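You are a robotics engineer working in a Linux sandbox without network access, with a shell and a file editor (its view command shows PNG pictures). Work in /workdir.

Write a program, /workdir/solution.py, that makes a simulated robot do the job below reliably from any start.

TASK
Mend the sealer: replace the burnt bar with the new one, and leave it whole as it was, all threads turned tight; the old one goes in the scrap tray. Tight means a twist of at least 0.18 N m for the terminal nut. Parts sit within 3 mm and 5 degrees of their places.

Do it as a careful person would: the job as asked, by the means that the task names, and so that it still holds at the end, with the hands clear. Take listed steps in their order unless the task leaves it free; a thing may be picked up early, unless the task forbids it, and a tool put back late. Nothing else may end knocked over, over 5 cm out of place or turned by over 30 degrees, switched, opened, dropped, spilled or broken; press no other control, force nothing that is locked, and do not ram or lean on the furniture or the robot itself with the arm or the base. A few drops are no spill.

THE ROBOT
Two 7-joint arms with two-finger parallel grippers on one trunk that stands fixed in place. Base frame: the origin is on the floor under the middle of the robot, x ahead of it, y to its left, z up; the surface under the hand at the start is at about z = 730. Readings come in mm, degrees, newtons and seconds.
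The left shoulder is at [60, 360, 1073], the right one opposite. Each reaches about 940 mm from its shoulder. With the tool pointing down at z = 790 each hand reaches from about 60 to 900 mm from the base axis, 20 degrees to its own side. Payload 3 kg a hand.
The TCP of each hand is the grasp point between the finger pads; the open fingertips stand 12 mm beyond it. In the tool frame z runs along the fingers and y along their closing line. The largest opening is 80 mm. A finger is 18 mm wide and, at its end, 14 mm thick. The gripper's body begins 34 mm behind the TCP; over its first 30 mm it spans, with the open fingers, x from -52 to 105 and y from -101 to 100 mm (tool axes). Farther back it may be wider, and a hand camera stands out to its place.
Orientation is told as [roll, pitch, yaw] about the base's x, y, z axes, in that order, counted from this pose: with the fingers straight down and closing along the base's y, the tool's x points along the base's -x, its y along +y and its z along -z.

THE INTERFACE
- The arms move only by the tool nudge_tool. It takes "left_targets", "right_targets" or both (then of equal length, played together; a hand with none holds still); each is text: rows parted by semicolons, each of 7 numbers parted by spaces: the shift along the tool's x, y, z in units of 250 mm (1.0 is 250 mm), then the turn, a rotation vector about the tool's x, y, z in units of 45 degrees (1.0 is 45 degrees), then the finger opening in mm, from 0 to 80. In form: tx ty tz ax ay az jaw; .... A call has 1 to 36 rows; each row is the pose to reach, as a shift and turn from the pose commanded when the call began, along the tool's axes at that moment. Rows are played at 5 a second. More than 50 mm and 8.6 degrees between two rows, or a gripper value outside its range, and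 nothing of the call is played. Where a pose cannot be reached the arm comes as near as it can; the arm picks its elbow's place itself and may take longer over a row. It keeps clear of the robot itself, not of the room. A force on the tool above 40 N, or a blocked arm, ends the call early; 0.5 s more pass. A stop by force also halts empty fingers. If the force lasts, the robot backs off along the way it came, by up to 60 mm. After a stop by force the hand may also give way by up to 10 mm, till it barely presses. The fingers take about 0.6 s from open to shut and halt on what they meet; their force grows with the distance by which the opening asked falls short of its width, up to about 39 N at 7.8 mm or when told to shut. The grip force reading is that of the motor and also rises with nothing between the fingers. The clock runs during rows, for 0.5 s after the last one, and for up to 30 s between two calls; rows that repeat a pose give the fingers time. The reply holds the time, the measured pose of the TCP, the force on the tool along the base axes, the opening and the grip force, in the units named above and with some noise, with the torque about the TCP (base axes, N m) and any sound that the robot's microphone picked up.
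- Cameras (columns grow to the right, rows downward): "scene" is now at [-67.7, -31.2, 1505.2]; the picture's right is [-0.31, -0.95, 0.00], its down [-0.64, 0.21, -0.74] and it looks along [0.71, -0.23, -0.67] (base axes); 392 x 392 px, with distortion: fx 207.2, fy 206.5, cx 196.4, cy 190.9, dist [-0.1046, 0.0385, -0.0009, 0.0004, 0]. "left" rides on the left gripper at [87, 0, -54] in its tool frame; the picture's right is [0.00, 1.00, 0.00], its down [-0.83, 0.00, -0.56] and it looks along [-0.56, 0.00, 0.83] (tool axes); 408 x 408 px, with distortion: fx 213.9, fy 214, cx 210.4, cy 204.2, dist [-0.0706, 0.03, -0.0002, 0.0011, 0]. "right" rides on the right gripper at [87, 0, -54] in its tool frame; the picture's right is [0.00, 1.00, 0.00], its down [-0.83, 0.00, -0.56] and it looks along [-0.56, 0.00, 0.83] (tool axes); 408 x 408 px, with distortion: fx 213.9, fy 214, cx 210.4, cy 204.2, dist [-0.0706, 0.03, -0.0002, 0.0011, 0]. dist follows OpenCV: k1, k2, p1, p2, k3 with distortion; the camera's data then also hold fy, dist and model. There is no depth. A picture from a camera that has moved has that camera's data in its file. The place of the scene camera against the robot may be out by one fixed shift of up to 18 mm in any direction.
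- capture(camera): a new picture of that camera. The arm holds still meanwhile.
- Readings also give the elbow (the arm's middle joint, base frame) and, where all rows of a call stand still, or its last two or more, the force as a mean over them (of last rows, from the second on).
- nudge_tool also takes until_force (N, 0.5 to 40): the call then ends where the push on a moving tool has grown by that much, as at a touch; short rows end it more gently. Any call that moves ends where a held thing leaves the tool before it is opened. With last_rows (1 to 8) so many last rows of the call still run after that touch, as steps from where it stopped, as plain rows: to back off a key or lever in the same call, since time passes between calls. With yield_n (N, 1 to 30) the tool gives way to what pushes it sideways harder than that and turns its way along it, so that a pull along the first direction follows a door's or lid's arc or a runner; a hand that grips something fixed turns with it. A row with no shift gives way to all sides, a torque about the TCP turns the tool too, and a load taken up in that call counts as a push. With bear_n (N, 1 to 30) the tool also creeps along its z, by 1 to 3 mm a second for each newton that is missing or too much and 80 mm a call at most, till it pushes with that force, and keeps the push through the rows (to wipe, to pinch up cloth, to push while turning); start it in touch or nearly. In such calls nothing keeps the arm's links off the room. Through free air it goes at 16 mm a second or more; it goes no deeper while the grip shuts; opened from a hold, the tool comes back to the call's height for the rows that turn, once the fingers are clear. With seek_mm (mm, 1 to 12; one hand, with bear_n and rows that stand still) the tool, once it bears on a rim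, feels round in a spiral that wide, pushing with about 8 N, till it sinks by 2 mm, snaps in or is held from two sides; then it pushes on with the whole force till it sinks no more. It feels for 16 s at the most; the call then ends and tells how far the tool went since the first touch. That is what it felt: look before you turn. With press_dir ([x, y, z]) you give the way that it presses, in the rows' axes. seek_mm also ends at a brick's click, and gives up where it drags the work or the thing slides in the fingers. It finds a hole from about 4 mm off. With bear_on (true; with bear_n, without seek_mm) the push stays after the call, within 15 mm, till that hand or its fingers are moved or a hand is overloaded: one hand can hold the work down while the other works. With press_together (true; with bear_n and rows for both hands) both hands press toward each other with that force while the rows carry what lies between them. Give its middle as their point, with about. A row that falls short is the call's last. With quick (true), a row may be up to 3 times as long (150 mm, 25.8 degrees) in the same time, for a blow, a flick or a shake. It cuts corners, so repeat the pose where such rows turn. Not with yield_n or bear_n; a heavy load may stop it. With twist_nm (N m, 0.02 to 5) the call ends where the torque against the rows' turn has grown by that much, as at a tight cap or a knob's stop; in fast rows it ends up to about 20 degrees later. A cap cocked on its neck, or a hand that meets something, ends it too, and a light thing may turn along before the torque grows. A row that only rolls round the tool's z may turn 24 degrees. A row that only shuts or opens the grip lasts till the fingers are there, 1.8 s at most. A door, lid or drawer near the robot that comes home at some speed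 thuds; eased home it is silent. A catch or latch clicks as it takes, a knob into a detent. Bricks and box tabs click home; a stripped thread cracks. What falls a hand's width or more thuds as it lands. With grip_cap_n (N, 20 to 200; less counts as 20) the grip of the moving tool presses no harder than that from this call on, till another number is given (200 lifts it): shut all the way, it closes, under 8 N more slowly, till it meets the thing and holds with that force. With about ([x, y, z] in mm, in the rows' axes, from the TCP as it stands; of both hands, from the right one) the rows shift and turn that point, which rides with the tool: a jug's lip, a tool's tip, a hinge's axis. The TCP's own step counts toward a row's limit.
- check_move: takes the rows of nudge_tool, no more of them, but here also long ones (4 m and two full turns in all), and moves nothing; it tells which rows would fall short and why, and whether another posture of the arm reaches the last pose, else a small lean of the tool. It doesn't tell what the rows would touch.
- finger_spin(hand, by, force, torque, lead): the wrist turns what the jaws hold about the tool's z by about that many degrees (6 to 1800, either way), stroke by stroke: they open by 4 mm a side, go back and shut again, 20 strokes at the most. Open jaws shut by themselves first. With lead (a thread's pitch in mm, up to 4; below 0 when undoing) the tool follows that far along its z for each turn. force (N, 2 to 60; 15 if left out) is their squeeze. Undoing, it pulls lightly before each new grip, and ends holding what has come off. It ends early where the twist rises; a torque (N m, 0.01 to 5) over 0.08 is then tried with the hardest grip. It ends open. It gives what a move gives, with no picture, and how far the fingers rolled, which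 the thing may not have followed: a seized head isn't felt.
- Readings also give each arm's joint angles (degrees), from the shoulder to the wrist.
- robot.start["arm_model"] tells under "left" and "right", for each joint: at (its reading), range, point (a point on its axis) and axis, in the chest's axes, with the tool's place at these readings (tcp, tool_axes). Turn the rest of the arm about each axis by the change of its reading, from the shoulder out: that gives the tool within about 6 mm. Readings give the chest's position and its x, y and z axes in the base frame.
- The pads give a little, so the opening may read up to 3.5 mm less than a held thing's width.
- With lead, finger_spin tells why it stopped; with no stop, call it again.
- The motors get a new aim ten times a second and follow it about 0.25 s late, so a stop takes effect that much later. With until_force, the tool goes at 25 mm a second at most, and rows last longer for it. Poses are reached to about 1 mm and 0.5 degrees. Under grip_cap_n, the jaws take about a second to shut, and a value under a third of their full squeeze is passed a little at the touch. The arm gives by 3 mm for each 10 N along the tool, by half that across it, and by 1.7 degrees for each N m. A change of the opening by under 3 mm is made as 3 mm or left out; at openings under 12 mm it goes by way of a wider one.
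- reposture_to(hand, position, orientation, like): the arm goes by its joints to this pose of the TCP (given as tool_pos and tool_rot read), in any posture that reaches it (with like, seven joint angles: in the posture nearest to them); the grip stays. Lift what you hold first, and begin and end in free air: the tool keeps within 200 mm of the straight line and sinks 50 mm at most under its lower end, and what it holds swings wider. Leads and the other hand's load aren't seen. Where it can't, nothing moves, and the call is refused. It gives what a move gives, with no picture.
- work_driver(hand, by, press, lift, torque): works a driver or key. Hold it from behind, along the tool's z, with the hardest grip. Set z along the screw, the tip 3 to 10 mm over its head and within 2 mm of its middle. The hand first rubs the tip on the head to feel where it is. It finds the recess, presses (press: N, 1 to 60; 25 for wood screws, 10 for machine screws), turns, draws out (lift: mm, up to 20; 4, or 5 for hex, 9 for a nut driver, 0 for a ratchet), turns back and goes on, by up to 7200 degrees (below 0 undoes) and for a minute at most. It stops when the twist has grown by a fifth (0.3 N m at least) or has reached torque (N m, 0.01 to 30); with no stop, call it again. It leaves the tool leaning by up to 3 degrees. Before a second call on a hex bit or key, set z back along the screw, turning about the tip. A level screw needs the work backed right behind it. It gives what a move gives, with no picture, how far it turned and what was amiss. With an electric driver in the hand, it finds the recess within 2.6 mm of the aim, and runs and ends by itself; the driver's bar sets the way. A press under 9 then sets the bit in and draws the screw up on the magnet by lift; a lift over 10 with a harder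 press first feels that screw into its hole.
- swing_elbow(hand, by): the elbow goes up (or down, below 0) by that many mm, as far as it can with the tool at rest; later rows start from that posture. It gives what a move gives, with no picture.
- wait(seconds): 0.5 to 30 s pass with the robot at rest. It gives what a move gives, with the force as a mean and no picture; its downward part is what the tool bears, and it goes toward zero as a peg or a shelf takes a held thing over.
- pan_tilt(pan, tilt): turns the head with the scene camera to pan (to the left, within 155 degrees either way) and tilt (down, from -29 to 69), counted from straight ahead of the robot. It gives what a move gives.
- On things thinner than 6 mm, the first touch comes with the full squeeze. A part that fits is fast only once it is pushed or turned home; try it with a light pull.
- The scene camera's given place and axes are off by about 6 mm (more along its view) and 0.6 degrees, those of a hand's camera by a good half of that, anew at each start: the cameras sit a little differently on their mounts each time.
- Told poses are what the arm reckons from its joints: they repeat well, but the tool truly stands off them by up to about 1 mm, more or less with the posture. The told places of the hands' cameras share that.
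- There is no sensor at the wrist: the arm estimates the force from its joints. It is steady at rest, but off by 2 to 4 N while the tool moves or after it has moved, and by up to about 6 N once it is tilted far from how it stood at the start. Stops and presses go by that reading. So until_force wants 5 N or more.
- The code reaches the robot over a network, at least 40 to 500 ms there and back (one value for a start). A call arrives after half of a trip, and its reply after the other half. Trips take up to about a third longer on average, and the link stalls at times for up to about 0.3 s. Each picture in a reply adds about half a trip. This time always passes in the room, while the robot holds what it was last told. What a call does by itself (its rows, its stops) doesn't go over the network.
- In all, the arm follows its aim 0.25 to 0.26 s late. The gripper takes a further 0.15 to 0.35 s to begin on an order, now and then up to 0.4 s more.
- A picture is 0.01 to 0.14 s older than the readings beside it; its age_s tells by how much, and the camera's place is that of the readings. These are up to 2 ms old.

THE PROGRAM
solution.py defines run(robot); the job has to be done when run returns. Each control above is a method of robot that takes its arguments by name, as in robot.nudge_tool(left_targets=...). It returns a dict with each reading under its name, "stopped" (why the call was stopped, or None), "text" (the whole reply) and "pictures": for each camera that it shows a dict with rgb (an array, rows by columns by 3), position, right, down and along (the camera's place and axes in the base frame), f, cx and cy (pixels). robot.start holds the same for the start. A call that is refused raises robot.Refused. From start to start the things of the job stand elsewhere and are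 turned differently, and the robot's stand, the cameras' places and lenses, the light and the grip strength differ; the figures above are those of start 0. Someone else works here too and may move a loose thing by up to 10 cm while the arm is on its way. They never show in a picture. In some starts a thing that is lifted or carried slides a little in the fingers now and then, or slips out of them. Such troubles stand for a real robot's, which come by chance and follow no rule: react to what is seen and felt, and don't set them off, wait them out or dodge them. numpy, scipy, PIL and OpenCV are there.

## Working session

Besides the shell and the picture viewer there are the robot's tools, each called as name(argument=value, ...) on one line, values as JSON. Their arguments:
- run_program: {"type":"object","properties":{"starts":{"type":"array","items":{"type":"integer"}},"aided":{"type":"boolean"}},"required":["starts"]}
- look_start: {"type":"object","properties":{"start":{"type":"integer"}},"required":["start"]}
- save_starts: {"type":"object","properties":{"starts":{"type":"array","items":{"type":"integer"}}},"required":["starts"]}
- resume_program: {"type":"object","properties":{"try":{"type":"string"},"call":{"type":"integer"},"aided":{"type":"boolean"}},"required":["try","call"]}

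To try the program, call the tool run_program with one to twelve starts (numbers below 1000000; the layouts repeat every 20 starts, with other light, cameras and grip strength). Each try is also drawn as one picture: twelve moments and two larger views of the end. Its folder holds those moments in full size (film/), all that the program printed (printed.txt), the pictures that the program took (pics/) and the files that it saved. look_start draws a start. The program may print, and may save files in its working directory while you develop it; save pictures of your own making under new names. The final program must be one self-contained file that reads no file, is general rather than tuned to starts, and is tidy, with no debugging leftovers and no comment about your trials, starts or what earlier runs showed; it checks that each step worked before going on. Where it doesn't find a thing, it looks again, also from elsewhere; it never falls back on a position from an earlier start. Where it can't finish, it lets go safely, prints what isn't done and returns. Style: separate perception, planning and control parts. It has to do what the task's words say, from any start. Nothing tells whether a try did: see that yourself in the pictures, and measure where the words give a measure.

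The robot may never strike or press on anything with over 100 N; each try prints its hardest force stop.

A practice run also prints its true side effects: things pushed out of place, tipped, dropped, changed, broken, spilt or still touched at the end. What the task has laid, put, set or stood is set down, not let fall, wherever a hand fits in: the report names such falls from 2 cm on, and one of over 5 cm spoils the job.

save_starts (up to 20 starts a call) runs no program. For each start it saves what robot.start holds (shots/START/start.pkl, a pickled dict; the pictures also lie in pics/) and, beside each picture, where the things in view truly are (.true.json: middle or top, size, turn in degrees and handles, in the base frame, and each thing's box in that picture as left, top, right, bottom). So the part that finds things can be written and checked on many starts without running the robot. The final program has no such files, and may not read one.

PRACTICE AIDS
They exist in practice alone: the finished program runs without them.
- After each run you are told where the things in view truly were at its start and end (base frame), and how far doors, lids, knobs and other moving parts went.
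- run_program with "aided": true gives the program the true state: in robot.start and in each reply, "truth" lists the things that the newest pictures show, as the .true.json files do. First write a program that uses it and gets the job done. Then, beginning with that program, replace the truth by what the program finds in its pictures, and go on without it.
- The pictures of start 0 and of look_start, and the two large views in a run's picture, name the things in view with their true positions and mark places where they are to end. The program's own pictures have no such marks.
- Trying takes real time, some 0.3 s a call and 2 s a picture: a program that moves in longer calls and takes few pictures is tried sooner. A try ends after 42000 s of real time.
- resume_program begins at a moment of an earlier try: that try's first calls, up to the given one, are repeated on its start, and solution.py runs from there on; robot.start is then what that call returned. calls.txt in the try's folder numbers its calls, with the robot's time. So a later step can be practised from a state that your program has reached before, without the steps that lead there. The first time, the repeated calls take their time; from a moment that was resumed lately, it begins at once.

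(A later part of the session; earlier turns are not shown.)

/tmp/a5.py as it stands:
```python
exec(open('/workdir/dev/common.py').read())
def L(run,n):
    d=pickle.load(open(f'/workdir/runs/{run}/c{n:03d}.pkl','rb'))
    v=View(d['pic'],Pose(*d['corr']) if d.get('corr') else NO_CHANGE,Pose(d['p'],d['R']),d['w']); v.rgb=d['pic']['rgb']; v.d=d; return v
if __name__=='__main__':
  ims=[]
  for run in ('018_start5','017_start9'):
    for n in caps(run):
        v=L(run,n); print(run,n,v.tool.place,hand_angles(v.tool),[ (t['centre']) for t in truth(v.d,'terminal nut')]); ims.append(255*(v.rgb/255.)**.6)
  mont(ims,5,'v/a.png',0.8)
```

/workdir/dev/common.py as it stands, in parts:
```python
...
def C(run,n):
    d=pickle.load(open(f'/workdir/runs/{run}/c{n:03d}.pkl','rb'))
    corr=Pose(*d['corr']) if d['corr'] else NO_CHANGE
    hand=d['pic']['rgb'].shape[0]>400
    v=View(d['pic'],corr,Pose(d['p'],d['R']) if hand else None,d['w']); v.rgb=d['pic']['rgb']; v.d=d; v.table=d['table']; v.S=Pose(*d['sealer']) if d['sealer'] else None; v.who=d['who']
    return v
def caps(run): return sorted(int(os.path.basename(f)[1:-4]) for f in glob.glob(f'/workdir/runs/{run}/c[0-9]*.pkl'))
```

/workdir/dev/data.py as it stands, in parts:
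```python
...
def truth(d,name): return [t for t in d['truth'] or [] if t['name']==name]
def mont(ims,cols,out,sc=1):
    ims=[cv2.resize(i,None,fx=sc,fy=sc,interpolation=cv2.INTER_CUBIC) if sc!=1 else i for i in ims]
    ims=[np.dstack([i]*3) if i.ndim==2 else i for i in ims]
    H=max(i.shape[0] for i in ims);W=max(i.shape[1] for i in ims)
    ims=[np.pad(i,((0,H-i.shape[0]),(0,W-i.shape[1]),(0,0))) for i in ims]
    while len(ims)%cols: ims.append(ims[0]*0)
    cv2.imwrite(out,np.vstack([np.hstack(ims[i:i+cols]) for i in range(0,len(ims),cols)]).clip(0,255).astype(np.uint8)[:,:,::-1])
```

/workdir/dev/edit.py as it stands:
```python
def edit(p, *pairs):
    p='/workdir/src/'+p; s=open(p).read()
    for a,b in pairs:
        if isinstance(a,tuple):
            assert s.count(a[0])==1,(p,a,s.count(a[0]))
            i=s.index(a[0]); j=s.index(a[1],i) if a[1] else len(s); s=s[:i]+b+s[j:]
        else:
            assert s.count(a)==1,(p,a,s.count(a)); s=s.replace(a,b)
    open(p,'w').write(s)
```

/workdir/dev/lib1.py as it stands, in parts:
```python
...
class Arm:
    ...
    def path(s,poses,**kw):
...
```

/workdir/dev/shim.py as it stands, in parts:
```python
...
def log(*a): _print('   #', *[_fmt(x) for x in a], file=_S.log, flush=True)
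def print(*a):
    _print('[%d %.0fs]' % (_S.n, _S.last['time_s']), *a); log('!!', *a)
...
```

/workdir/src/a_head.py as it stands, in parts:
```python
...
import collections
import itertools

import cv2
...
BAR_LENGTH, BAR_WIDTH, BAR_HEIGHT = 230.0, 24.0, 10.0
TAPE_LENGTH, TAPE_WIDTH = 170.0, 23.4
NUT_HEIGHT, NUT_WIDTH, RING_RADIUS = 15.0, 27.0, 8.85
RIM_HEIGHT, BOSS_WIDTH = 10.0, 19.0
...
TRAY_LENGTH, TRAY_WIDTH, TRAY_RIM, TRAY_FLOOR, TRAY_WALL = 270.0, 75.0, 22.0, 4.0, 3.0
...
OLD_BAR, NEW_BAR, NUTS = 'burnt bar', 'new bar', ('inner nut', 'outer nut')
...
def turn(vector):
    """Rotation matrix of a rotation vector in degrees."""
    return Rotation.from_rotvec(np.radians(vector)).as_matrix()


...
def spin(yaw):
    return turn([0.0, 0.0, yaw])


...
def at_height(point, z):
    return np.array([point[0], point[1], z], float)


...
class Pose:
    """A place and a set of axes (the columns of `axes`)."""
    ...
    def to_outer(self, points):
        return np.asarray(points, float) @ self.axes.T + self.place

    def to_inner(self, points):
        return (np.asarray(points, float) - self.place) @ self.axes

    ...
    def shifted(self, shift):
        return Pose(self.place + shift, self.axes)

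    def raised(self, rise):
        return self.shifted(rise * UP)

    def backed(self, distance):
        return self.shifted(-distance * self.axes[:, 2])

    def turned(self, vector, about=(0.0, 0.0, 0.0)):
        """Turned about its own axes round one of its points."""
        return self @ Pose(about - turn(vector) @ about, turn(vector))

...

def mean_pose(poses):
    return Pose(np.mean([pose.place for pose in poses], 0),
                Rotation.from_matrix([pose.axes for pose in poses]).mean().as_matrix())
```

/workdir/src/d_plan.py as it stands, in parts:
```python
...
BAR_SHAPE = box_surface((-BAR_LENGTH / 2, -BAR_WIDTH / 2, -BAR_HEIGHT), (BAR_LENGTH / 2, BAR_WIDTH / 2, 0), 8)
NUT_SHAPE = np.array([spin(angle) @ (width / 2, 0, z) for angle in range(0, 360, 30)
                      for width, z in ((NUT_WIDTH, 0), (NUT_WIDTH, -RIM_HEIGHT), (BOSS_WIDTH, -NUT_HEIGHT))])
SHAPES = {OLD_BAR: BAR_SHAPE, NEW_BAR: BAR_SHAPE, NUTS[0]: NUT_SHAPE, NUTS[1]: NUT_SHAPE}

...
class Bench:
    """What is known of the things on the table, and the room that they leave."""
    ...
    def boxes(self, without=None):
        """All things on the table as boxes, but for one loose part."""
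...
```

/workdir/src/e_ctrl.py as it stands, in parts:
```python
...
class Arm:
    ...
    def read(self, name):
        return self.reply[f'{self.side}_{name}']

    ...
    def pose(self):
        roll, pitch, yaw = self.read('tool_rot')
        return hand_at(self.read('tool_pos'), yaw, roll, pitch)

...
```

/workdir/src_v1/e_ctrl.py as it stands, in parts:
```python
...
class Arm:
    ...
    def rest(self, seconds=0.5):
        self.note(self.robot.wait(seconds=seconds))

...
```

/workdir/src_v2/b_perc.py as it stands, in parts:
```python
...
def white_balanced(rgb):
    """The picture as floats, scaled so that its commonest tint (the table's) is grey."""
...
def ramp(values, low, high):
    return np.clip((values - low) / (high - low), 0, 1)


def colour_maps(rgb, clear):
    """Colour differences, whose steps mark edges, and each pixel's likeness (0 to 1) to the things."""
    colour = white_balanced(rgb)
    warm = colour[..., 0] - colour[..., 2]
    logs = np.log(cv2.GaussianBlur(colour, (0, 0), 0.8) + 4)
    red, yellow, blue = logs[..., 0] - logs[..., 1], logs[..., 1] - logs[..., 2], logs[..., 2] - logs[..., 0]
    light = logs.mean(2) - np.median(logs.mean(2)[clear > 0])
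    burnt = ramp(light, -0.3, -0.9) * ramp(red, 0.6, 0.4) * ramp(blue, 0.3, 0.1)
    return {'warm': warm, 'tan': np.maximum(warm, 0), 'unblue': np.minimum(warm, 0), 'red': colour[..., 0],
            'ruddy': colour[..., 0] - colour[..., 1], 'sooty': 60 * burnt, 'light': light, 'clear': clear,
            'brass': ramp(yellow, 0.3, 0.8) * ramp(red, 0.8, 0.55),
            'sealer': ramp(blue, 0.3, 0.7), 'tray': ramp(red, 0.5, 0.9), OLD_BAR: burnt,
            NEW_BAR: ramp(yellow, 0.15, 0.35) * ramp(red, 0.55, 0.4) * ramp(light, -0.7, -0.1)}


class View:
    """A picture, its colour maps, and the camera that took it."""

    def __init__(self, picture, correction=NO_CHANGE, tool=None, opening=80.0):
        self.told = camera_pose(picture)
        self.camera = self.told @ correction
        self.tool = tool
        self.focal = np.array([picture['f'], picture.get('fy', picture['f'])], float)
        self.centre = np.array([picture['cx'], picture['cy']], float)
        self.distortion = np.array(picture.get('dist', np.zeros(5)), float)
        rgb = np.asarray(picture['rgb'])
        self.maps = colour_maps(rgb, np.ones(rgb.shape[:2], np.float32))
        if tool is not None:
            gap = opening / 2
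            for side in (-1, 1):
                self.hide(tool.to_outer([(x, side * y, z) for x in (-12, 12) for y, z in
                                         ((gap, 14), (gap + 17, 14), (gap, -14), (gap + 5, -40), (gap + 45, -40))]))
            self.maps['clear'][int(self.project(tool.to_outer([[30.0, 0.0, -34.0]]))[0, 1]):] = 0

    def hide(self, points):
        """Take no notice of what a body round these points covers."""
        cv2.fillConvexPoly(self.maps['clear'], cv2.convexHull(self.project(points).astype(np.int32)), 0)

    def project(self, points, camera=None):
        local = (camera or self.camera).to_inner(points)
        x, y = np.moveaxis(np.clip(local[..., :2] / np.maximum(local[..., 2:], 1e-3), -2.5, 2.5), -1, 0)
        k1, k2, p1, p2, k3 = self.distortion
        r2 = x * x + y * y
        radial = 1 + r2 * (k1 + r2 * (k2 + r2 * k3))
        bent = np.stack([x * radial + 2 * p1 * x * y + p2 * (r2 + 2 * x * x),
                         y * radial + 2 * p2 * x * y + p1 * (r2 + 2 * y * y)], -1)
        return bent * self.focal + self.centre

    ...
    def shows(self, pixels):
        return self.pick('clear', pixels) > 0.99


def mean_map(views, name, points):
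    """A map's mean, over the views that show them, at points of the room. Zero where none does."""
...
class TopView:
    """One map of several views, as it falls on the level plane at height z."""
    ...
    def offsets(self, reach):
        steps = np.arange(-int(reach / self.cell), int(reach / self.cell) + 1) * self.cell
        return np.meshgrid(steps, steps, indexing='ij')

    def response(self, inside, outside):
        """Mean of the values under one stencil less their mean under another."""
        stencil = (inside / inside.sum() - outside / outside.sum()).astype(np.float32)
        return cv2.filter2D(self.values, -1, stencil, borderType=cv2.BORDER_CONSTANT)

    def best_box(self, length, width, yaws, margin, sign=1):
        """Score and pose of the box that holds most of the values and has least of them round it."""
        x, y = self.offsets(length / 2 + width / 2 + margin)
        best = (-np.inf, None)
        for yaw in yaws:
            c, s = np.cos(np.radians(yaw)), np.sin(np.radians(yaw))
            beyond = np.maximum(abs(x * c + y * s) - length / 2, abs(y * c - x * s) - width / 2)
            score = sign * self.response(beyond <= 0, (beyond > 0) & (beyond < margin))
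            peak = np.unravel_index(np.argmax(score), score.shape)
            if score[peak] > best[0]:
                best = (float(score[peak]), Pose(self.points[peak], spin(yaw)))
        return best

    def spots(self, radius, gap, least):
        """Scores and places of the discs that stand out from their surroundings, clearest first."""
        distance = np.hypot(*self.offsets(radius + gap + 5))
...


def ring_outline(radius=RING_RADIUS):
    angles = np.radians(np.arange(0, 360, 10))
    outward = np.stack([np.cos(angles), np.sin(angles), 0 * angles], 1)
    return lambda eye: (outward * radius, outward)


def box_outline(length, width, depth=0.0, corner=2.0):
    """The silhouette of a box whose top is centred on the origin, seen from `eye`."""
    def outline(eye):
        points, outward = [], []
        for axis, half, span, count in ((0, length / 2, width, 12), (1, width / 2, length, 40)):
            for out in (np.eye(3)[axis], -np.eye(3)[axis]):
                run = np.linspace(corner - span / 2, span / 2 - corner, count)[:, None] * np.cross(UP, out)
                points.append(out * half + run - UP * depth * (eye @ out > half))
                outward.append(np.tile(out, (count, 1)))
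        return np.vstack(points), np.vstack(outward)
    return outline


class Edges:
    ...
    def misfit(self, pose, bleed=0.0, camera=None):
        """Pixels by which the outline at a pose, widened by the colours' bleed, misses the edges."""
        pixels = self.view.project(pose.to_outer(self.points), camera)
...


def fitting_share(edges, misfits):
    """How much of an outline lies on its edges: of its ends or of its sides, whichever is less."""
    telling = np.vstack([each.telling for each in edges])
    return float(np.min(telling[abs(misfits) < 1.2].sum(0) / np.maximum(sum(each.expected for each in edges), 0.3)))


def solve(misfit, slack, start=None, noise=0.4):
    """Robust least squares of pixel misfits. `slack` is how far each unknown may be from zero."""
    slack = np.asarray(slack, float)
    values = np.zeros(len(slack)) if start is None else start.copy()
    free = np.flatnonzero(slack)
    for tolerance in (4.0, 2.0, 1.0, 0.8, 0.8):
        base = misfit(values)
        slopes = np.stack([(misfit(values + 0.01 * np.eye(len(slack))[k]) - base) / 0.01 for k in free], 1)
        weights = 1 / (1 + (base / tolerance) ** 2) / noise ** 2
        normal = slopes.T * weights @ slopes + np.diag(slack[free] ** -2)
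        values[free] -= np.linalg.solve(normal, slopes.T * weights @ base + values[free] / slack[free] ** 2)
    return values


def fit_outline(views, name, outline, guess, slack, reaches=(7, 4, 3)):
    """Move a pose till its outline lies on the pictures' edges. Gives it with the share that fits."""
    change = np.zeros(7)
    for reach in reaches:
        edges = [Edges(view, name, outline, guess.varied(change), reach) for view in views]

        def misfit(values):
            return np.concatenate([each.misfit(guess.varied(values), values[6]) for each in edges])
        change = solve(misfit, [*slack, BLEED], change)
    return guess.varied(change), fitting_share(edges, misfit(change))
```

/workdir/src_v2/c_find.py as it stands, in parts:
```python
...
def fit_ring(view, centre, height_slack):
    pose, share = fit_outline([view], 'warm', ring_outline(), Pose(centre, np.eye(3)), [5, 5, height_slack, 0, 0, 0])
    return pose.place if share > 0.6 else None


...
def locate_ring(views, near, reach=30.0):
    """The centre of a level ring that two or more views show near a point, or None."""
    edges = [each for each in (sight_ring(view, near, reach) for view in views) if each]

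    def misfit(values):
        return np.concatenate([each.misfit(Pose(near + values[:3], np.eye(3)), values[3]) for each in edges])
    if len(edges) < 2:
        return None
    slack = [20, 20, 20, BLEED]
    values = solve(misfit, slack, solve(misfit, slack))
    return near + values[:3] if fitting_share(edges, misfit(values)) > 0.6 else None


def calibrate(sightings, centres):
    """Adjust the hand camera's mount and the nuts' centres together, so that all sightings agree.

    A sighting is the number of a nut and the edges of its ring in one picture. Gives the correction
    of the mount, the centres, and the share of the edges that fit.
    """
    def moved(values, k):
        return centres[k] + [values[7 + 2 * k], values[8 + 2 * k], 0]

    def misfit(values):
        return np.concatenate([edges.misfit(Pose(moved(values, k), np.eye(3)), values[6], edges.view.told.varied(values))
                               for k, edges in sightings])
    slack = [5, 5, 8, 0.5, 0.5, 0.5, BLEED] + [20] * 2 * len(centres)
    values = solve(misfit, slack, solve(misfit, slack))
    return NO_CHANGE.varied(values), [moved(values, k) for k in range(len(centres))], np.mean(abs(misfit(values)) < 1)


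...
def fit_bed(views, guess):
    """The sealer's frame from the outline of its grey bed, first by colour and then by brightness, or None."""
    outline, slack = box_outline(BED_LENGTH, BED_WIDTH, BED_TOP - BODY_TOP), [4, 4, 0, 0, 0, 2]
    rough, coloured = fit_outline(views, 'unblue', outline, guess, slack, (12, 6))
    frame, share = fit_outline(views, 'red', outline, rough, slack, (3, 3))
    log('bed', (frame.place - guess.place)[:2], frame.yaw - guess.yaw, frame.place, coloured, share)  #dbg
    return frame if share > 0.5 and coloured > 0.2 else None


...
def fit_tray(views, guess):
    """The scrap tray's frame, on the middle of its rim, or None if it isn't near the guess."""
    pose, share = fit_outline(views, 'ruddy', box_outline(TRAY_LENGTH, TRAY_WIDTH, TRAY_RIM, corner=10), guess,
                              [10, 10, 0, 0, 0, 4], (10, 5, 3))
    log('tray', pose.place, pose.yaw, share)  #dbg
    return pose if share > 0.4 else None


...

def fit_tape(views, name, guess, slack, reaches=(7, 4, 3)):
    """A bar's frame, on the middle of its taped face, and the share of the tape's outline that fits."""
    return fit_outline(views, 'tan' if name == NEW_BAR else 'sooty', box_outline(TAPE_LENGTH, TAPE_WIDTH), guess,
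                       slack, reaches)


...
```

View /workdir/v/a.png

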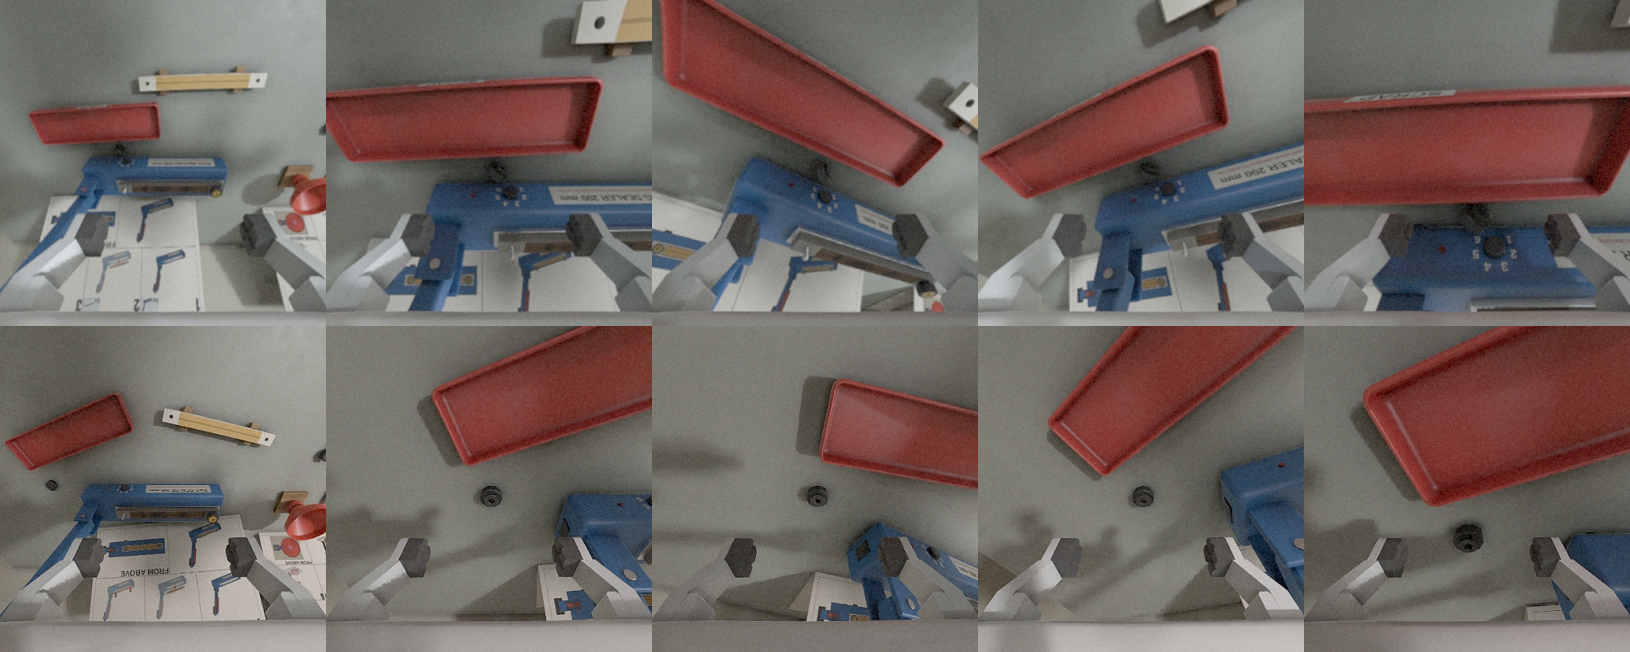

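```bash
cd /workdir; python3 - <<'E'
import sys; sys.path.insert(0,'dev')
from edit import edit
edit('a_head.py',
("import itertools\n","import copy\nimport itertools\n"),
("def mean_pose(poses):",'''def circle(width, z=0.0, count=12):
    return np.array([spin(angle) @ (width / 2, 0, z) for angle in np.arange(count) * 360 / count])


def mean_pose(poses):'''))
edit('b_perc.py',
(("    logs = np.log(cv2.GaussianBlur(colour","class View:"),'''    logs = np.log(cv2.GaussianBlur(colour, (0, 0), 0.8) + 4)
    red, yellow, blue = logs[..., 0] - logs[..., 1], logs[..., 1] - logs[..., 2], logs[..., 2] - logs[..., 0]
    light = logs.mean(2) - np.median(logs.mean(2))
    burnt = ramp(light, -0.3, -0.9) * ramp(red, 0.6, 0.4) * ramp(blue, 0.3, 0.1)
    brass = ramp(yellow, 0.3, 0.8) * ramp(red, 0.8, 0.55)
    pale = 40 * np.minimum(logs[..., 0], logs[..., 1] + 0.2)
    dull = ramp(red, 0.02, 0.14) * ramp(red, 0.6, 0.4)
    return {'warm': warm, 'tan': np.maximum(warm, 0), 'unblue': np.minimum(warm, 0), 'red': colour[..., 0],
            'ruddy': colour[..., 0] - colour[..., 1], 'sooty': 60 * burnt, 'pale': 2 * pale, 'rusty': 30 * dull,
            'dark': np.median(logs.max(2)) - logs.max(2) + brass, 'clear': np.ones_like(light),
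            'brass': brass, 'sealer': ramp(blue, 0.3, 0.7), 'tray': ramp(red, 0.5, 0.9), 'burnt': burnt, 'dull': dull,
            'tape': ramp(yellow, 0.15, 0.35) * ramp(red, 0.55, 0.4) * ramp(light, -0.7, -0.1),
            'white': ramp(pale - cv2.medianBlur(pale.astype(np.uint8), 81), 4, 12)}


'''),
("def colour_maps(rgb, clear):","def colour_maps(rgb):"),
("""        rgb = np.asarray(picture['rgb'])
        self.maps = colour_maps(rgb, np.ones(rgb.shape[:2], np.float32))
""","""        self.maps = colour_maps(np.asarray(picture['rgb']))
"""),
("    def project(self, points, camera=None):",'''    def without(self, bodies):
        """A copy of the view that takes no notice of these bodies."""
        view = copy.copy(self)
        view.maps = dict(self.maps, clear=self.maps['clear'].copy())
        for points in bodies:
            view.hide(points)
        return view

    def project(self, points, camera=None):'''),
("    def response(self, inside, outside):",'''    def cover(self, eye, points, reach=27.0):
        """The stencil of a convex body that stands at the middle of the plane, as seen from the eye."""
        middle, half = self.points.mean((0, 1)), int(reach / self.cell)
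        flat = eye + (points - eye) * (middle[2] - eye[2]) / (points[:, 2:] - eye[2])
        corners = np.round(16 * ((flat - middle)[:, 1::-1] / self.cell + half)).astype(np.int32)
        return cv2.fillConvexPoly(np.zeros((2 * half + 1,) * 2, np.uint8), cv2.convexHull(corners), 1, shift=4) > 0

    def response(self, inside, outside):'''),
("        stencil = (inside / inside.sum() - outside / outside.sum())","        stencil = (inside / max(inside.sum(), 1) - outside / outside.sum())"),
(("def ring_outline(radius=RING_RADIUS):","def box_outline"),'''def ring_outline(eye):
    outward = circle(2, count=36)
    return outward * RING_RADIUS, outward


'''),
(("def fitting_share(edges, misfits):","def solve("),'''def fitting_shares(edges, misfits):
    """How much of an outline's ends, and how much of its sides, lies on its edges."""
    telling = np.vstack([each.telling for each in edges])
    return telling[abs(misfits) < 1.2].sum(0) / np.maximum(sum(each.expected for each in edges), 0.3)


'''),
("Gives it with the share that fits.","Gives it with the shares that fit."),
("fitting_share(edges, misfit(change))","fitting_shares(edges, misfit(change))"))
s=open('src/c_find.py').read().replace('ring_outline()','ring_outline'); open('src/c_find.py','w').write(s)
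edit('c_find.py',
("    pose, share = fit_outline([view], 'warm'","    pose, shares = fit_outline([view], 'warm'"),
("    return pose.place if share > 0.6 else None","    return pose.place if shares.min() > 0.6 else None"),
("fitting_share(edges, misfit(values)) > 0.6","fitting_shares(edges, misfit(values)).min() > 0.6"),
("    frame, share = fit_outline(views, 'red'","    frame, shares = fit_outline(views, 'red'"),
("coloured, share)  #dbg","coloured, shares)  #dbg"),
("if share > 0.5 and coloured > 0.2 else","if shares.min() > 0.5 and coloured.min() > 0.2 else"),
("""    pose, share = fit_outline(views, 'ruddy', box_outline(TRAY_LENGTH, TRAY_WIDTH, TRAY_RIM, corner=10), guess,
                              [10, 10, 0, 0, 0, 4], (10, 5, 3))
    log('tray', pose.place, pose.yaw, share)  #dbg
    return pose if share > 0.4 else None""","""    pose, shares = fit_outline(views, 'ruddy', box_outline(TRAY_LENGTH, TRAY_WIDTH, TRAY_RIM, corner=10), guess,
                               [10, 10, 0, 0, 0, 4], (10, 5, 3))
    log('tray', pose.place, pose.yaw, shares)  #dbg
    return pose if shares.min() > 0.4 else None"""),
("def calibrate(sightings, centres):",'''def find_dark_spots(views, z, around, reach):
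    """Scores and places of the dark spots of a nut's size that the views show at height z."""
    disc = cv2.getStructuringElement(cv2.MORPH_ELLIPSE, (27, 27))
    total, count = 0.0, 0
    for view in views:
        top = TopView([view], 'dark', z, around, reach, 1.5)
        shown = view.shows(view.project(top.points))
        depth = cv2.morphologyEx(cv2.GaussianBlur(top.values, (0, 0), 1.5), cv2.MORPH_TOPHAT, disc)
        total, count = total + shown * np.minimum(depth, 0.6), count + shown
    top.values = (total / np.maximum(count, 1.5)).astype(np.float32)
    return top.spots(10, 8, 0.12)


def nut_attitudes(floor):
    """Frames of a nut that rests on a point: on either face, leaning on its boss, or on its rim."""
    for yaw, tilt in [(0, 0), (0, 180), *itertools.product(range(0, 360, 10), (51, 90))]:
        frame = Pose(floor, spin(yaw) @ turn([0, tilt, 0])).backed(-NUT_HEIGHT / 2)
        yield frame.raised(floor[2] - frame.to_outer(NUT_SHAPE)[:, 2].min())


def match_nut(views, floor, reach):
    """Score and frame of the nut that best explains close views of the level ground round a point."""
    tops = [[TopView([view], name, floor[2] + 10, floor, reach + 27, 0.75) for name in ('dark', 'brass')] for view in views]
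    best = (-np.inf, None)
    for frame in nut_attitudes(floor):
        score = 0.0
        for view, (dark, brass) in zip(views, tops):
            eye = view.camera.place
            body = dark.cover(eye, frame.to_outer(NUT_RIM)) | dark.cover(eye, frame.to_outer(NUT_BOSS))
            ring = dark.cover(eye, frame.to_outer(circle(2 * RING_RADIUS))) & (frame.to_inner(eye)[2] > 15)
            inner, outer = (ndimage.distance_transform_edt(side) * dark.cell for side in (body, ~body))
            score = (score + dark.response(body & (inner < 4), ~body & (outer < 3))
                     + ring.sum() / body.sum() * brass.response(ring, body & ~ring) - (not ring.any()) * 0.5 * brass.response(body, ~body))
        score = np.where(np.hypot(*dark.offsets(reach + 27)) < reach, score, -np.inf) / len(views)
        peak = np.unravel_index(np.argmax(score), score.shape)
        if score[peak] > best[0]:
            best = (float(score[peak]), frame.shifted(at_height(dark.points[peak] - floor, 0)))
    return best


def calibrate(sightings, centres):'''))
edit('a_head.py',
("def mean_pose(poses):",'''NUT_RIM = np.vstack([circle(NUT_WIDTH + 0.6, z) for z in (0, -RIM_HEIGHT)])
NUT_BOSS = np.vstack([circle(BOSS_WIDTH, z) for z in (-RIM_HEIGHT, -NUT_HEIGHT)])
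NUT_SHAPE = np.vstack([NUT_RIM, NUT_BOSS])


def mean_pose(poses):'''))
edit('d_plan.py',(("NUT_SHAPE = np.array([spin","SHAPES = {"),""))
E
cat > /tmp/a6.py <<'E'
exec(open('/tmp/a5.py').read().split("if __name__")[0])
import time
def show(views,frame):
    out=[]
    for v in views:
        im=cv2.resize((255*(v.rgb/255.)**.6).astype(np.uint8),None,fx=3,fy=3,interpolation=cv2.INTER_CUBIC)
        for p in v.project(frame.to_outer(NUT_SHAPE)): cv2.circle(im,tuple(((p+.5)*3).astype(int).tolist()),1,(0,255,0),-1)
        c=((v.project([frame.place])[0]+.5)*3).astype(int).clip(110,1110); out.append(im[c[1]-110:c[1]+110,c[0]-110:c[0]+110])
    return out
if __name__=='__main__':
  ims=[]
  n20=[n for n in caps('024_start20') if n>140]
  for run,ns,c in (('018_start5',(3,5,7),(621,-260)),('017_start9',(3,5,7),(602,-439)),('024_start20',n20[3:6],(438,-196)),('024_start20',n20[6:9],(347,-46)),('024_start20',n20[3:6],(400,-236))):
    views=[L(run,n) for n in ns]; t=time.time()
    s,f=match_nut(views,np.array([c[0]+5,c[1]-6,730.]),21); print(run,'%.2f'%s,f.to_outer([0,0,-7.5]),f.axes[:,2],'%.1fs'%(time.time()-t), locate_ring(views,at_height(c,745)))
    ims+=show(views,f)
  mont(ims,6,'v/a.png')
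  for run,ns in (('018_start5',(1,)),('017_start9',(1,)),('024_start20',n20[:3]),('021_start21',[n for n in caps('021_start21') if n>182][:3]),('021_start28',[n for n in caps('021_start28') if n>133][:3])):
    views=[L(run,n) for n in ns]; t=time.time()
    print(run,[(round(float(s),2),*p[:2].astype(int).tolist()) for s,p in find_dark_spots(views,740,(520,-170),330)][:14],'%.1fs'%(time.time()-t))
E
python3 /tmp/a6.py
```

```text
018_start5 0.26 [ 611.75 -261.5   742.3 ] [ 0.67 -0.39  0.63] 1.1s None
017_start9 0.58 [ 603.25 -442.75  737.5 ] [ 0.  0. -1.] 1.1s None
024_start20 0.89 [ 437.   -211.75  737.5 ] [0. 0. 1.] 1.1s [ 437.05 -210.92  745.52]
024_start20 0.66 [346.75 -43.   737.5 ] [ 0.  0. -1.] 1.1s None
024_start20 0.04 [ 394.5  -251.75  743.8 ] [0.5  0.87 0.  ] 1.1s None
018_start5 [(0.29, 748, -99), (0.28, 682, 154), (0.27, 616, -258), (0.27, 785, -399), (0.26, 746, -210), (0.26, 746, -171), (0.26, 758, -342), (0.26, 536, -176), (0.25, 655, -248), (0.23, 844, -321), (0.23, 487, -210), (0.22, 500, -165), (0.22, 740, -18), (0.21, 494, -26)] 0.0s
017_start9 [(0.34, 602, -437), (0.33, 608, -254), (0.33, 803, 49), (0.33, 631, 142), (0.3, 806, -66), (0.3, 841, 49), (0.29, 668, 145), (0.29, 698, -108), (0.28, 841, -65), (0.27, 706, -344), (0.27, 698, -182), (0.25, 449, -167), (0.24, 494, 2), (0.23, 757, -57)] 0.0s
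024_start20 [(0.49, 352, -48), (0.48, 440, -213), (0.38, 712, 152), (0.37, 683, 151), (0.36, 841, 130), (0.33, 643, -249), (0.32, 490, -245), (0.29, 637, -150), (0.29, 793, -9), (0.27, 424, 4), (0.27, 638, -213), (0.26, 422, 41), (0.25, 554, 26), (0.25, 844, -212)] 0.2s
021_start21 [(0.48, 547, -50), (0.47, 575, -362), (0.43, 500, -275), (0.43, 685, 149), (0.4, 494, -330), (0.36, 640, -35), (0.36, 841, 130), (0.35, 607, 0), (0.34, 637, -177), (0.34, 644, -249), (0.32, 844, -26), (0.32, 482, -185), (0.31, 526, -185), (0.3, 586, -141)] 0.1s
021_start28 [(0.53, 580, -170), (0.5, 683, 148), (0.44, 580, -51), (0.4, 565, -320), (0.38, 842, -123), (0.36, 488, -81), (0.35, 562, -377), (0.33, 841, 128), (0.32, 538, -203), (0.29, 560, -413), (0.28, 548, -110), (0.28, 463, -80), (0.28, 551, -86), (0.27, 568, -231)] 0.1s
```

View /workdir/v/a.png

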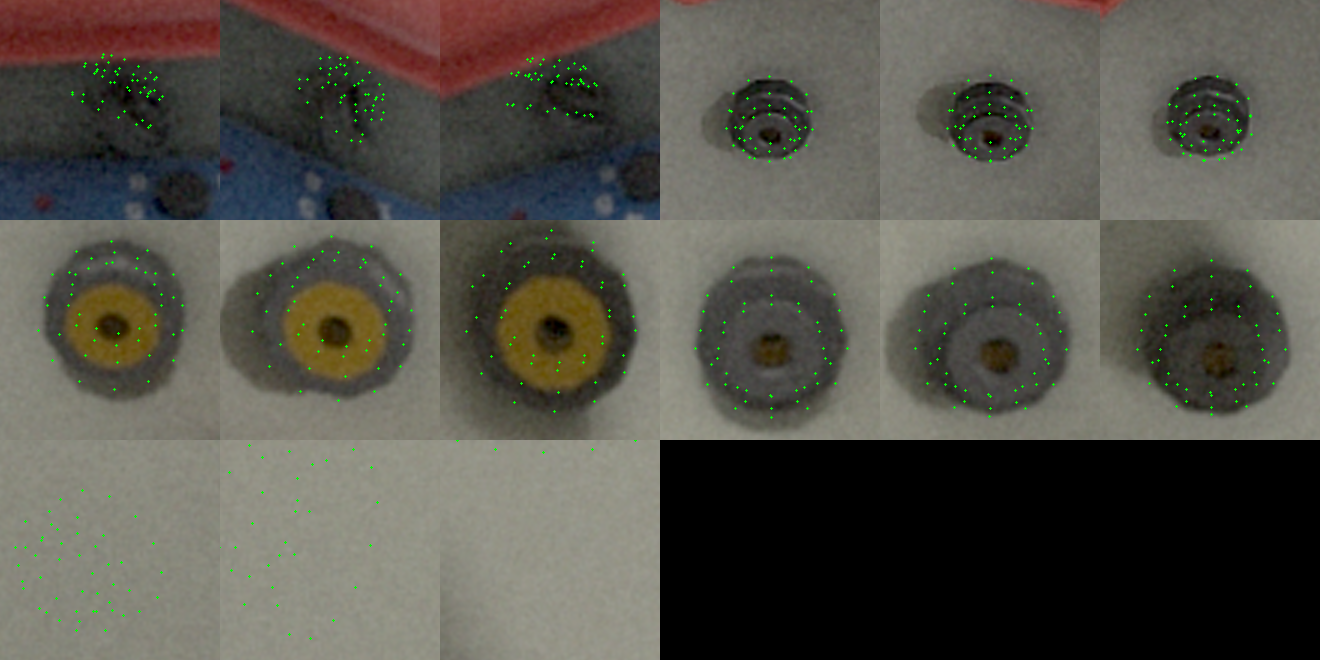

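```bash
cd /workdir; python3 - <<'E'
import sys; sys.path.insert(0,'dev')
from edit import edit
edit('b_perc.py',
("""    return {'warm': warm,""","""    sealer, tray = ramp(blue, 0.3, 0.7), ramp(red, 0.5, 0.9)
    dark, plain = np.median(logs.max(2)) - logs.max(2) + brass, 1.001 - np.maximum(sealer, tray)
    beside = cv2.GaussianBlur(dark * plain, (0, 0), 8) / cv2.GaussianBlur(plain, (0, 0), 8)
    return {'warm': warm,"""),
("'dark': np.median(logs.max(2)) - logs.max(2) + brass,","'dark': plain * dark + (1 - plain) * (beside - 0.2),"),
("'sealer': ramp(blue, 0.3, 0.7), 'tray': ramp(red, 0.5, 0.9),","'sealer': sealer, 'tray': tray,"))
E
python3 /tmp/a6.py; python3 - <<'E'
import cv2
im=cv2.imread('/workdir/v/a.png'); cv2.imwrite('/workdir/v/a.png',(255*(im[:220,:660]/255.)**.7).astype('uint8'))
E
```

```text
018_start5 0.23 [ 625.25 -260.75  742.3 ] [-0.6   0.5   0.63] 1.1s None
017_start9 0.58 [ 603.25 -442.75  737.5 ] [ 0.  0. -1.] 1.1s None
024_start20 0.89 [ 437.   -211.75  737.5 ] [0. 0. 1.] 1.1s [ 437.05 -210.92  745.52]
024_start20 0.66 [346.75 -43.   737.5 ] [ 0.  0. -1.] 1.1s None
024_start20 0.04 [ 394.5  -251.75  743.8 ] [0.5  0.87 0.  ] 1.1s None
018_start5 [(0.29, 748, -99), (0.28, 682, 154), (0.26, 746, -171), (0.26, 746, -210), (0.25, 617, -257), (0.23, 487, -210), (0.23, 502, -168), (0.22, 740, -18), (0.21, 835, -195), (0.21, 494, -26), (0.2, 718, 154), (0.19, 452, -27), (0.17, 635, -44), (0.16, 721, -260)] 0.0s
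017_start9 [(0.34, 602, -437), (0.33, 803, 49), (0.33, 607, -254), (0.33, 631, 142), (0.3, 841, 49), (0.29, 668, 145), (0.29, 698, -108), (0.27, 698, -182), (0.26, 841, -65), (0.25, 449, -167), (0.25, 844, -332), (0.24, 494, 2), (0.23, 692, -30), (0.21, 467, -128)] 0.0s
024_start20 [(0.49, 352, -48), (0.48, 440, -213), (0.38, 712, 152), (0.37, 683, 151), (0.36, 841, 130), (0.32, 644, -249), (0.29, 637, -150), (0.27, 424, 4), (0.26, 422, 41), (0.25, 839, -66), (0.25, 554, 26), (0.24, 637, -183), (0.23, 758, -50), (0.23, 424, -44)] 0.1s
021_start21 [(0.48, 547, -50), (0.47, 575, -362), (0.43, 685, 149), (0.41, 500, -276), (0.37, 494, -333), (0.37, 638, -35), (0.36, 841, 130), (0.35, 607, 0), (0.35, 637, -183), (0.34, 644, -249), (0.3, 586, -141), (0.3, 583, 0), (0.26, 493, -365), (0.26, 638, -71)] 0.1s
021_start28 [(0.53, 580, -170), (0.5, 683, 148), (0.44, 580, -51), (0.41, 565, -321), (0.4, 562, -374), (0.36, 538, -204), (0.36, 488, -81), (0.33, 841, 128), (0.3, 842, -135), (0.28, 548, -110), (0.28, 463, -80), (0.28, 551, -86), (0.27, 722, 151), (0.26, 637, -183)] 0.1s
```

View /workdir/v/a.png

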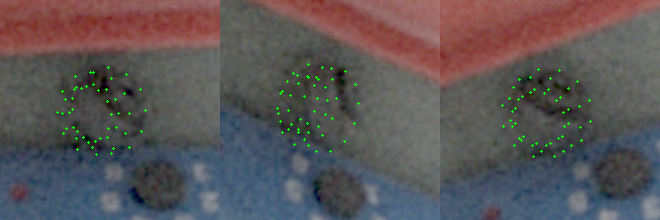

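```bash
cd /workdir; python3 - <<'E'
import sys; sys.path.insert(0,'dev')
from edit import edit
edit('b_perc.py',
(("    def response(self, inside, outside):","    def best_box("),'''    def weighed(self, stencil):
        return cv2.filter2D(self.values, -1, stencil.astype(np.float32), borderType=cv2.BORDER_CONSTANT)

    def response(self, inside, outside):
        """Mean of the values under one stencil less their mean under another."""
        return self.weighed(inside / inside.sum() - outside / outside.sum())

'''))
edit('c_find.py',
(("            score = (score + dark.response(body","        score = np.where("),'''            score += dark.response(body & (inner < 4), ~body & (outer < 3))
            score += (brass.weighed(2.0 * ring - body) - 0.4 * ring.sum()) / body.sum()
'''),
(("def fit_tape(views, name, guess",None),'''# A face of a bar: the map that shows it, the map in which its edges are sharpest, and its size.
Face = collections.namedtuple('Face', 'likeness edges length width')
TAPED = {OLD_BAR: Face('burnt', 'sooty', TAPE_LENGTH, TAPE_WIDTH), NEW_BAR: Face('tape', 'tan', TAPE_LENGTH, TAPE_WIDTH)}
BARE = {name: [Face(likeness, edges, BAR_LENGTH, width) for width in (BAR_WIDTH, BAR_HEIGHT)]
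        for name, likeness, edges in ((OLD_BAR, 'dull', 'rusty'), (NEW_BAR, 'white', 'pale'))}


def fit_face(views, face, guess, slack, reaches):
    """The frame on the middle of a bar's face, and the shares of its outline that fit."""
    return fit_outline(views, face.edges, box_outline(face.length, face.width), guess, slack, reaches)


def search_face(views, face, heights, around, reach):
    """Scores and frames of the best places for a level face at each of the heights, the likeliest first."""
    return sorted((TopView(views, face.likeness, z, around, reach, 2.5).best_box(face.length, face.width, range(0, 180, 3), 10)
                   for z in heights), key=lambda guess: -guess[0])


def find_taped_bar(views, name, table, around, reach):
    """The frame of a bar that lies or leans with its tape up, or None."""
    guesses = search_face(views, TAPED[name], table + np.array([12, 26, 48, 72, 92]), around, reach)
    fits = [fit_face(views, TAPED[name], guess, [10, 10, 15, 5, 12, 5], (10, 7, 4, 3))
            for score, guess in guesses[:3] if score > (0.48 if name == NEW_BAR else 0.25)]
    frame, shares = max(fits, key=lambda fit: fit[1].min(), default=(None, np.zeros(2)))
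    log('bar', name, np.array([g[0] for g in guesses]), frame and (frame.place, frame.yaw, frame.tilt), shares)  #dbg
    return frame if shares.min() > 0.5 and frame.place[2] > table + 4 else None


def find_bare_bar(views, name, table, around, reach):
    """The rough frame of a bar that shows only its metal, as if it lay tape up, or None."""
    score, frame = search_face(views, BARE[name][0]._replace(width=18), table + np.array([14, 26]), around, reach)[0]
    log('bare bar', name, score, frame.place, frame.yaw)  #dbg
    return frame if score > 0.25 else None


def fit_bar(views, name, face, table):
    """A bar's frame from views along it, given the rough frame of the face that is up, or None."""
    def tape_seen(bar):
        points = [(x, y, 0) for x in range(-80, 81, 8) for y in (-6, 0, 6)]
        facing = [view for view in views if bar.to_inner(view.camera.place)[2] > 0]
        return np.mean(mean_map(facing, TAPED[name].likeness, bar.to_outer(points)))
    slack, reaches = [6, 6, 8, 2, 5, 3], (16, 8, 4, 3)
    frame, shares = fit_face(views, TAPED[name], face, slack, reaches)
    log('taped', frame.place - face.place, frame.yaw, frame.tilt, shares, tape_seen(frame))  #dbg
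    if shares[1] > 0.6 and tape_seen(frame) > 0.6:
        return frame
    for bare in BARE[name]:
        depth = BAR_WIDTH + BAR_HEIGHT - bare.width
        frame, shares = fit_face(views, bare, face.raised(max(table + depth - face.place[2], 0)), slack, reaches)
        log('bare', bare.width, frame.place - face.place, frame.yaw, frame.tilt, shares)  #dbg
        if shares[1] > 0.6 and frame.place[2] > table + depth - 5:
            middle = frame.backed(depth / 2)
            rolls = (180,) if bare.width == BAR_WIDTH else (90, -90)
            return max((middle.turned([roll, 0, 0]).backed(-BAR_HEIGHT / 2) for roll in rolls), key=tape_seen)
    return None
'''))
E
python3 /tmp/a6.py | head -5 | cut -c1-100
cat > /tmp/a7.py <<'E'
exec(open('/workdir/dev/common.py').read())
def log(*a): print('   #',*[np.round(x,2) if isinstance(x,(float,np.floating)) else x for x in a])
def bench(v):
    B=Bench(); d=v.d; B.table=d['table']; B.sealer=v.S; B.tray=d['tray'] and Pose(*d['tray']); B.rest=d['rest'] and Pose(*d['rest']); B.mounted=set(d['mounted']); B.loose={k:Pose(*x) for k,x in d['loose'].items()}; return B
def corners(B,name): return [f.to_outer((h+4)*np.array(list(itertools.product((-1,1),repeat=3)))) for f,h in B.boxes(name)]
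if __name__=='__main__':
  for run,after,name in (('024_start20',140,OLD_BAR),('021_start28',133,NEW_BAR),('021_start20',109,OLD_BAR),('021_start26',110,OLD_BAR),('021_start21',182,NEW_BAR),('021_start22',20,OLD_BAR)):
    ns=[n for n in caps(run) if n>after and ('survey' in C(run,n).who or '_stands' in C(run,n).who)][:3]
    views=[C(run,n) for n in ns]; B=bench(views[0]); mid=B.sealer.place+150*B.front
    print(run,name,[t['centre'] for t in truth(views[1].d,name)])
    f=find_taped_bar(views,name,B.table,mid,400)
    g=find_bare_bar([v.without(corners(B,name)) for v in views],name,B.table,mid,400)
  n20=[n for n in caps('024_start20') if n>140]
  for n in n20[-2:]:
    f=fit_bar([C('024_start20',n)],OLD_BAR,Pose([409,20,744],spin(91.5)),730.5); print(f and (f.place,f.axes[:,2]))
  v=C('021_start20',119); f=fit_bar([v],OLD_BAR,Pose(*v.d['loose'][OLD_BAR]),730.5); print(f and (f.place,f.axes[:,2]))
E
python3 /tmp/a7.py
```

```text
018_start5 0.22 [ 621.5 -260.   743.8] [1. 0. 0.] 0.8s None
017_start9 0.58 [ 603.25 -442.75  737.5 ] [ 0.  0. -1.] 0.8s None
024_start20 0.73 [ 437.   -211.75  737.5 ] [0. 0. 1.] 0.8s [ 437.05 -210.92  745.52]
024_start20 0.64 [346.75 -43.   737.5 ] [ 0.  0. -1.] 0.8s None
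024_start20 0.03 [ 394.5  -251.75  743.8 ] [-0.5  -0.87  0.  ] 0.8s None
024_start20 burnt bar []
   # bar burnt bar [0.52 0.51 0.46 0.45 0.41] (array([ 808.89, -242.17,  791.62]), 90.72137636931791, 57.96081343741823) [0.48 0.81]
   # bare bar burnt bar 0.28 [407.22  21.85 744.4 ] 93.0
021_start28 new bar [[530.0, -137.0, 742.0]]
   # bar new bar [0.4  0.35 0.24 0.17 0.16] None [0. 0.]
   # bare bar new bar 0.69 [ 528.06 -138.42  756.7 ] 84.0
021_start20 burnt bar [[562.0, -225.0, 748.0]]
   # bar burnt bar [0.52 0.52 0.51 0.47 0.45] (array([ 562.9 , -227.7 ,  752.03]), 103.88756505468793, 10.134623449068055) [0.84 0.7 ]
   # bare bar burnt bar 0.61 [ 567.5  -247.24  756.4 ] 102.0
021_start26 burnt bar [[688.0, -146.0, 799.0]]
   # bar burnt bar [0.53 0.48 0.48 0.47 0.44] (array([ 687.71, -143.19,  796.49]), 88.0099703897083, 19.87014222671148) [0.74 1.  ]
   # bare bar burnt bar 0.21 [689.84 235.65 756.3 ] 75.0
021_start21 new bar [[688.0, -146.0, 799.0]]
   # bar new bar [0.42 0.36 0.31 0.24 0.22] None [0. 0.]
   # bare bar new bar 0.27 [ 560.23 -249.88  744.1 ] 84.0
021_start22 burnt bar [[688.0, -145.0, 799.0]]
   # bar burnt bar [0.49 0.47 0.44 0.44 0.43] (array([ 686.27, -170.33,  800.37]), 90.40112447182165, 7.025487102918404) [0.37 0.93]
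   # bare bar burnt bar 0.37 [570.59 -82.12 744.9 ] 72.0
   # taped [-10.03 -12.87  23.83] 90.55 1.46 [0.33 0.58] 0.07
   # bare 24.0 [-3.61  6.92 -1.99] 89.83 4.53 [0.92 0.7 ]
(array([406.03,  26.46, 732.04]), array([ 0.06, -0.05, -1.  ]))
   # taped [  4.68 -29.11  13.06] 89.0 21.41 [0.25 0.46] 0.11
   # bare 24.0 [-1.43 -0.68 -1.11] 90.11 1.12 [0.75 0.62]
(array([407.76,  19.27, 732.89]), array([ 0.02, -0.  , -1.  ]))
   # taped [ 0.51 -1.42 12.4 ] 103.07 10.28 [0.25 0.48] 0.22
   # bare 24.0 [ 0.91 -3.78  3.12] 102.61 8.07 [0.42 0.65]
(array([ 562.41, -231.34,  745.25]), array([-0.14,  0.01, -0.99]))
```

```bash
cd /workdir; cat > /tmp/a8.py <<'E'
exec(open('/tmp/a7.py').read().split("if __name__")[0])
def logs(v):
    c=white_balanced(v.rgb); l=np.log(cv2.GaussianBlur(c,(0,0),.8)+4)
    v.maps['R']=l[...,0]-l[...,1]; v.maps['Y']=l[...,1]-l[...,2]; v.maps['L']=l.mean(2)-np.median(l.mean(2))
def st(views,pts):
    return '%5.2f %5.2f %5.2f'%tuple(np.median(mean_map(views,k,pts)) for k in 'RYL')
G=lambda xs,ys,z=0: [(x,y,z) for x in xs for y in ys]
print('            old tape bed | old end bed       | old tape tray     | old end tray      | new tape          | new end           | wood              | shadow')
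for s in (22,27,30,31,32,33,21,28):
    run=f'021_start{s}'; ns=[n for n in caps(run) if 'survey' in C(run,n).who]
    a=[C(run,n) for n in ns[:3]]; b=[C(run,n) for n in ns[3:6]]; c=[C(run,n) for n in ns[6:9]]
    for v in a+b+c: logs(v)
    Bb=bench(b[0]); Bc=bench(c[0]); seat=Bb.sealer.raised(10)
    tp=G(range(-80,81,5),(-8,-4,4,8)); en=G((-110,-92,92,110),(-7,7))
    old=Bc.loose[OLD_BAR]; new=Bb.loose[NEW_BAR]
    print(s,' | '.join([st(a,seat.to_outer(tp)),st(a,seat.to_outer(G((-88,88),(-7,7)))),st(b,old.to_outer(tp)),st(b,old.to_outer(en)),st(b,new.to_outer(tp)),st(b,new.to_outer(en)),st(c,Bc.rest.to_outer(G(range(-70,71,10),(0,)))),st(b,Bb.sealer.to_outer(G(range(-150,100,10),(50,),-64)))]))
E
python3 /tmp/a8.py
```

```text
            old tape bed | old end bed       | old tape tray     | old end tray      | new tape          | new end           | wood              | shadow
22  0.28  0.26 -1.39 |  0.11  0.12 -1.14 |  0.35  0.32 -1.42 |  0.10  0.06 -0.34 |  0.26  0.46  0.11 |  0.04  0.00  0.57 |  0.31  0.36 -0.16 |  0.02  0.11 -1.08
27  0.28  0.21 -1.26 |  0.09  0.09 -0.93 |  0.32  0.25 -1.20 |  0.10  0.06 -0.42 |  0.27  0.45  0.17 |  0.05  0.01  0.58 |  0.30  0.34 -0.10 | -0.00  0.02 -0.64
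30  0.25  0.20 -1.34 |  0.10  0.08 -1.18 |  0.31  0.24 -1.37 |  0.09  0.05 -0.37 |  0.25  0.43  0.19 |  0.04  0.00  0.67 |  0.29  0.32 -0.04 | -0.01  0.07 -1.00
31  0.28  0.24 -1.31 |  0.10  0.07 -1.00 |  0.33  0.28 -1.39 |  0.10  0.06 -0.39 |  0.25  0.44  0.17 |  0.05  0.00  0.61 |  0.30  0.34 -0.10 | -0.01  0.03 -0.77
32  0.27  0.27 -1.45 |  0.12  0.14 -1.31 |  0.34  0.30 -1.33 |  0.11  0.08 -0.47 |  0.25  0.42  0.28 |  0.04  0.01  0.57 |  0.29  0.31  0.08 | -0.01  0.01 -0.44
33  0.21  0.20 -1.40 |  0.06  0.09 -1.24 |  0.31  0.26 -1.41 |  0.10  0.06 -0.47 |  0.25  0.46  0.17 |  0.05  0.03  0.41 |  0.31  0.35 -0.06 | -0.01  0.08 -1.29
21  0.28  0.26 -1.42 |  0.12  0.16 -1.14 |  0.36  0.29 -1.46 |  0.11  0.07 -0.42 |  0.27  0.48 -0.07 |  0.05  0.02  0.42 |  0.32  0.39 -0.27 |  0.02  0.11 -1.18
28  0.26  0.24 -1.33 |  0.09  0.09 -1.05 |  0.33  0.29 -1.38 |  0.11  0.06 -0.43 |  0.27  0.46  0.16 |  0.05  0.01  0.49 |  0.31  0.36 -0.11 | -0.00  0.03 -0.79
```

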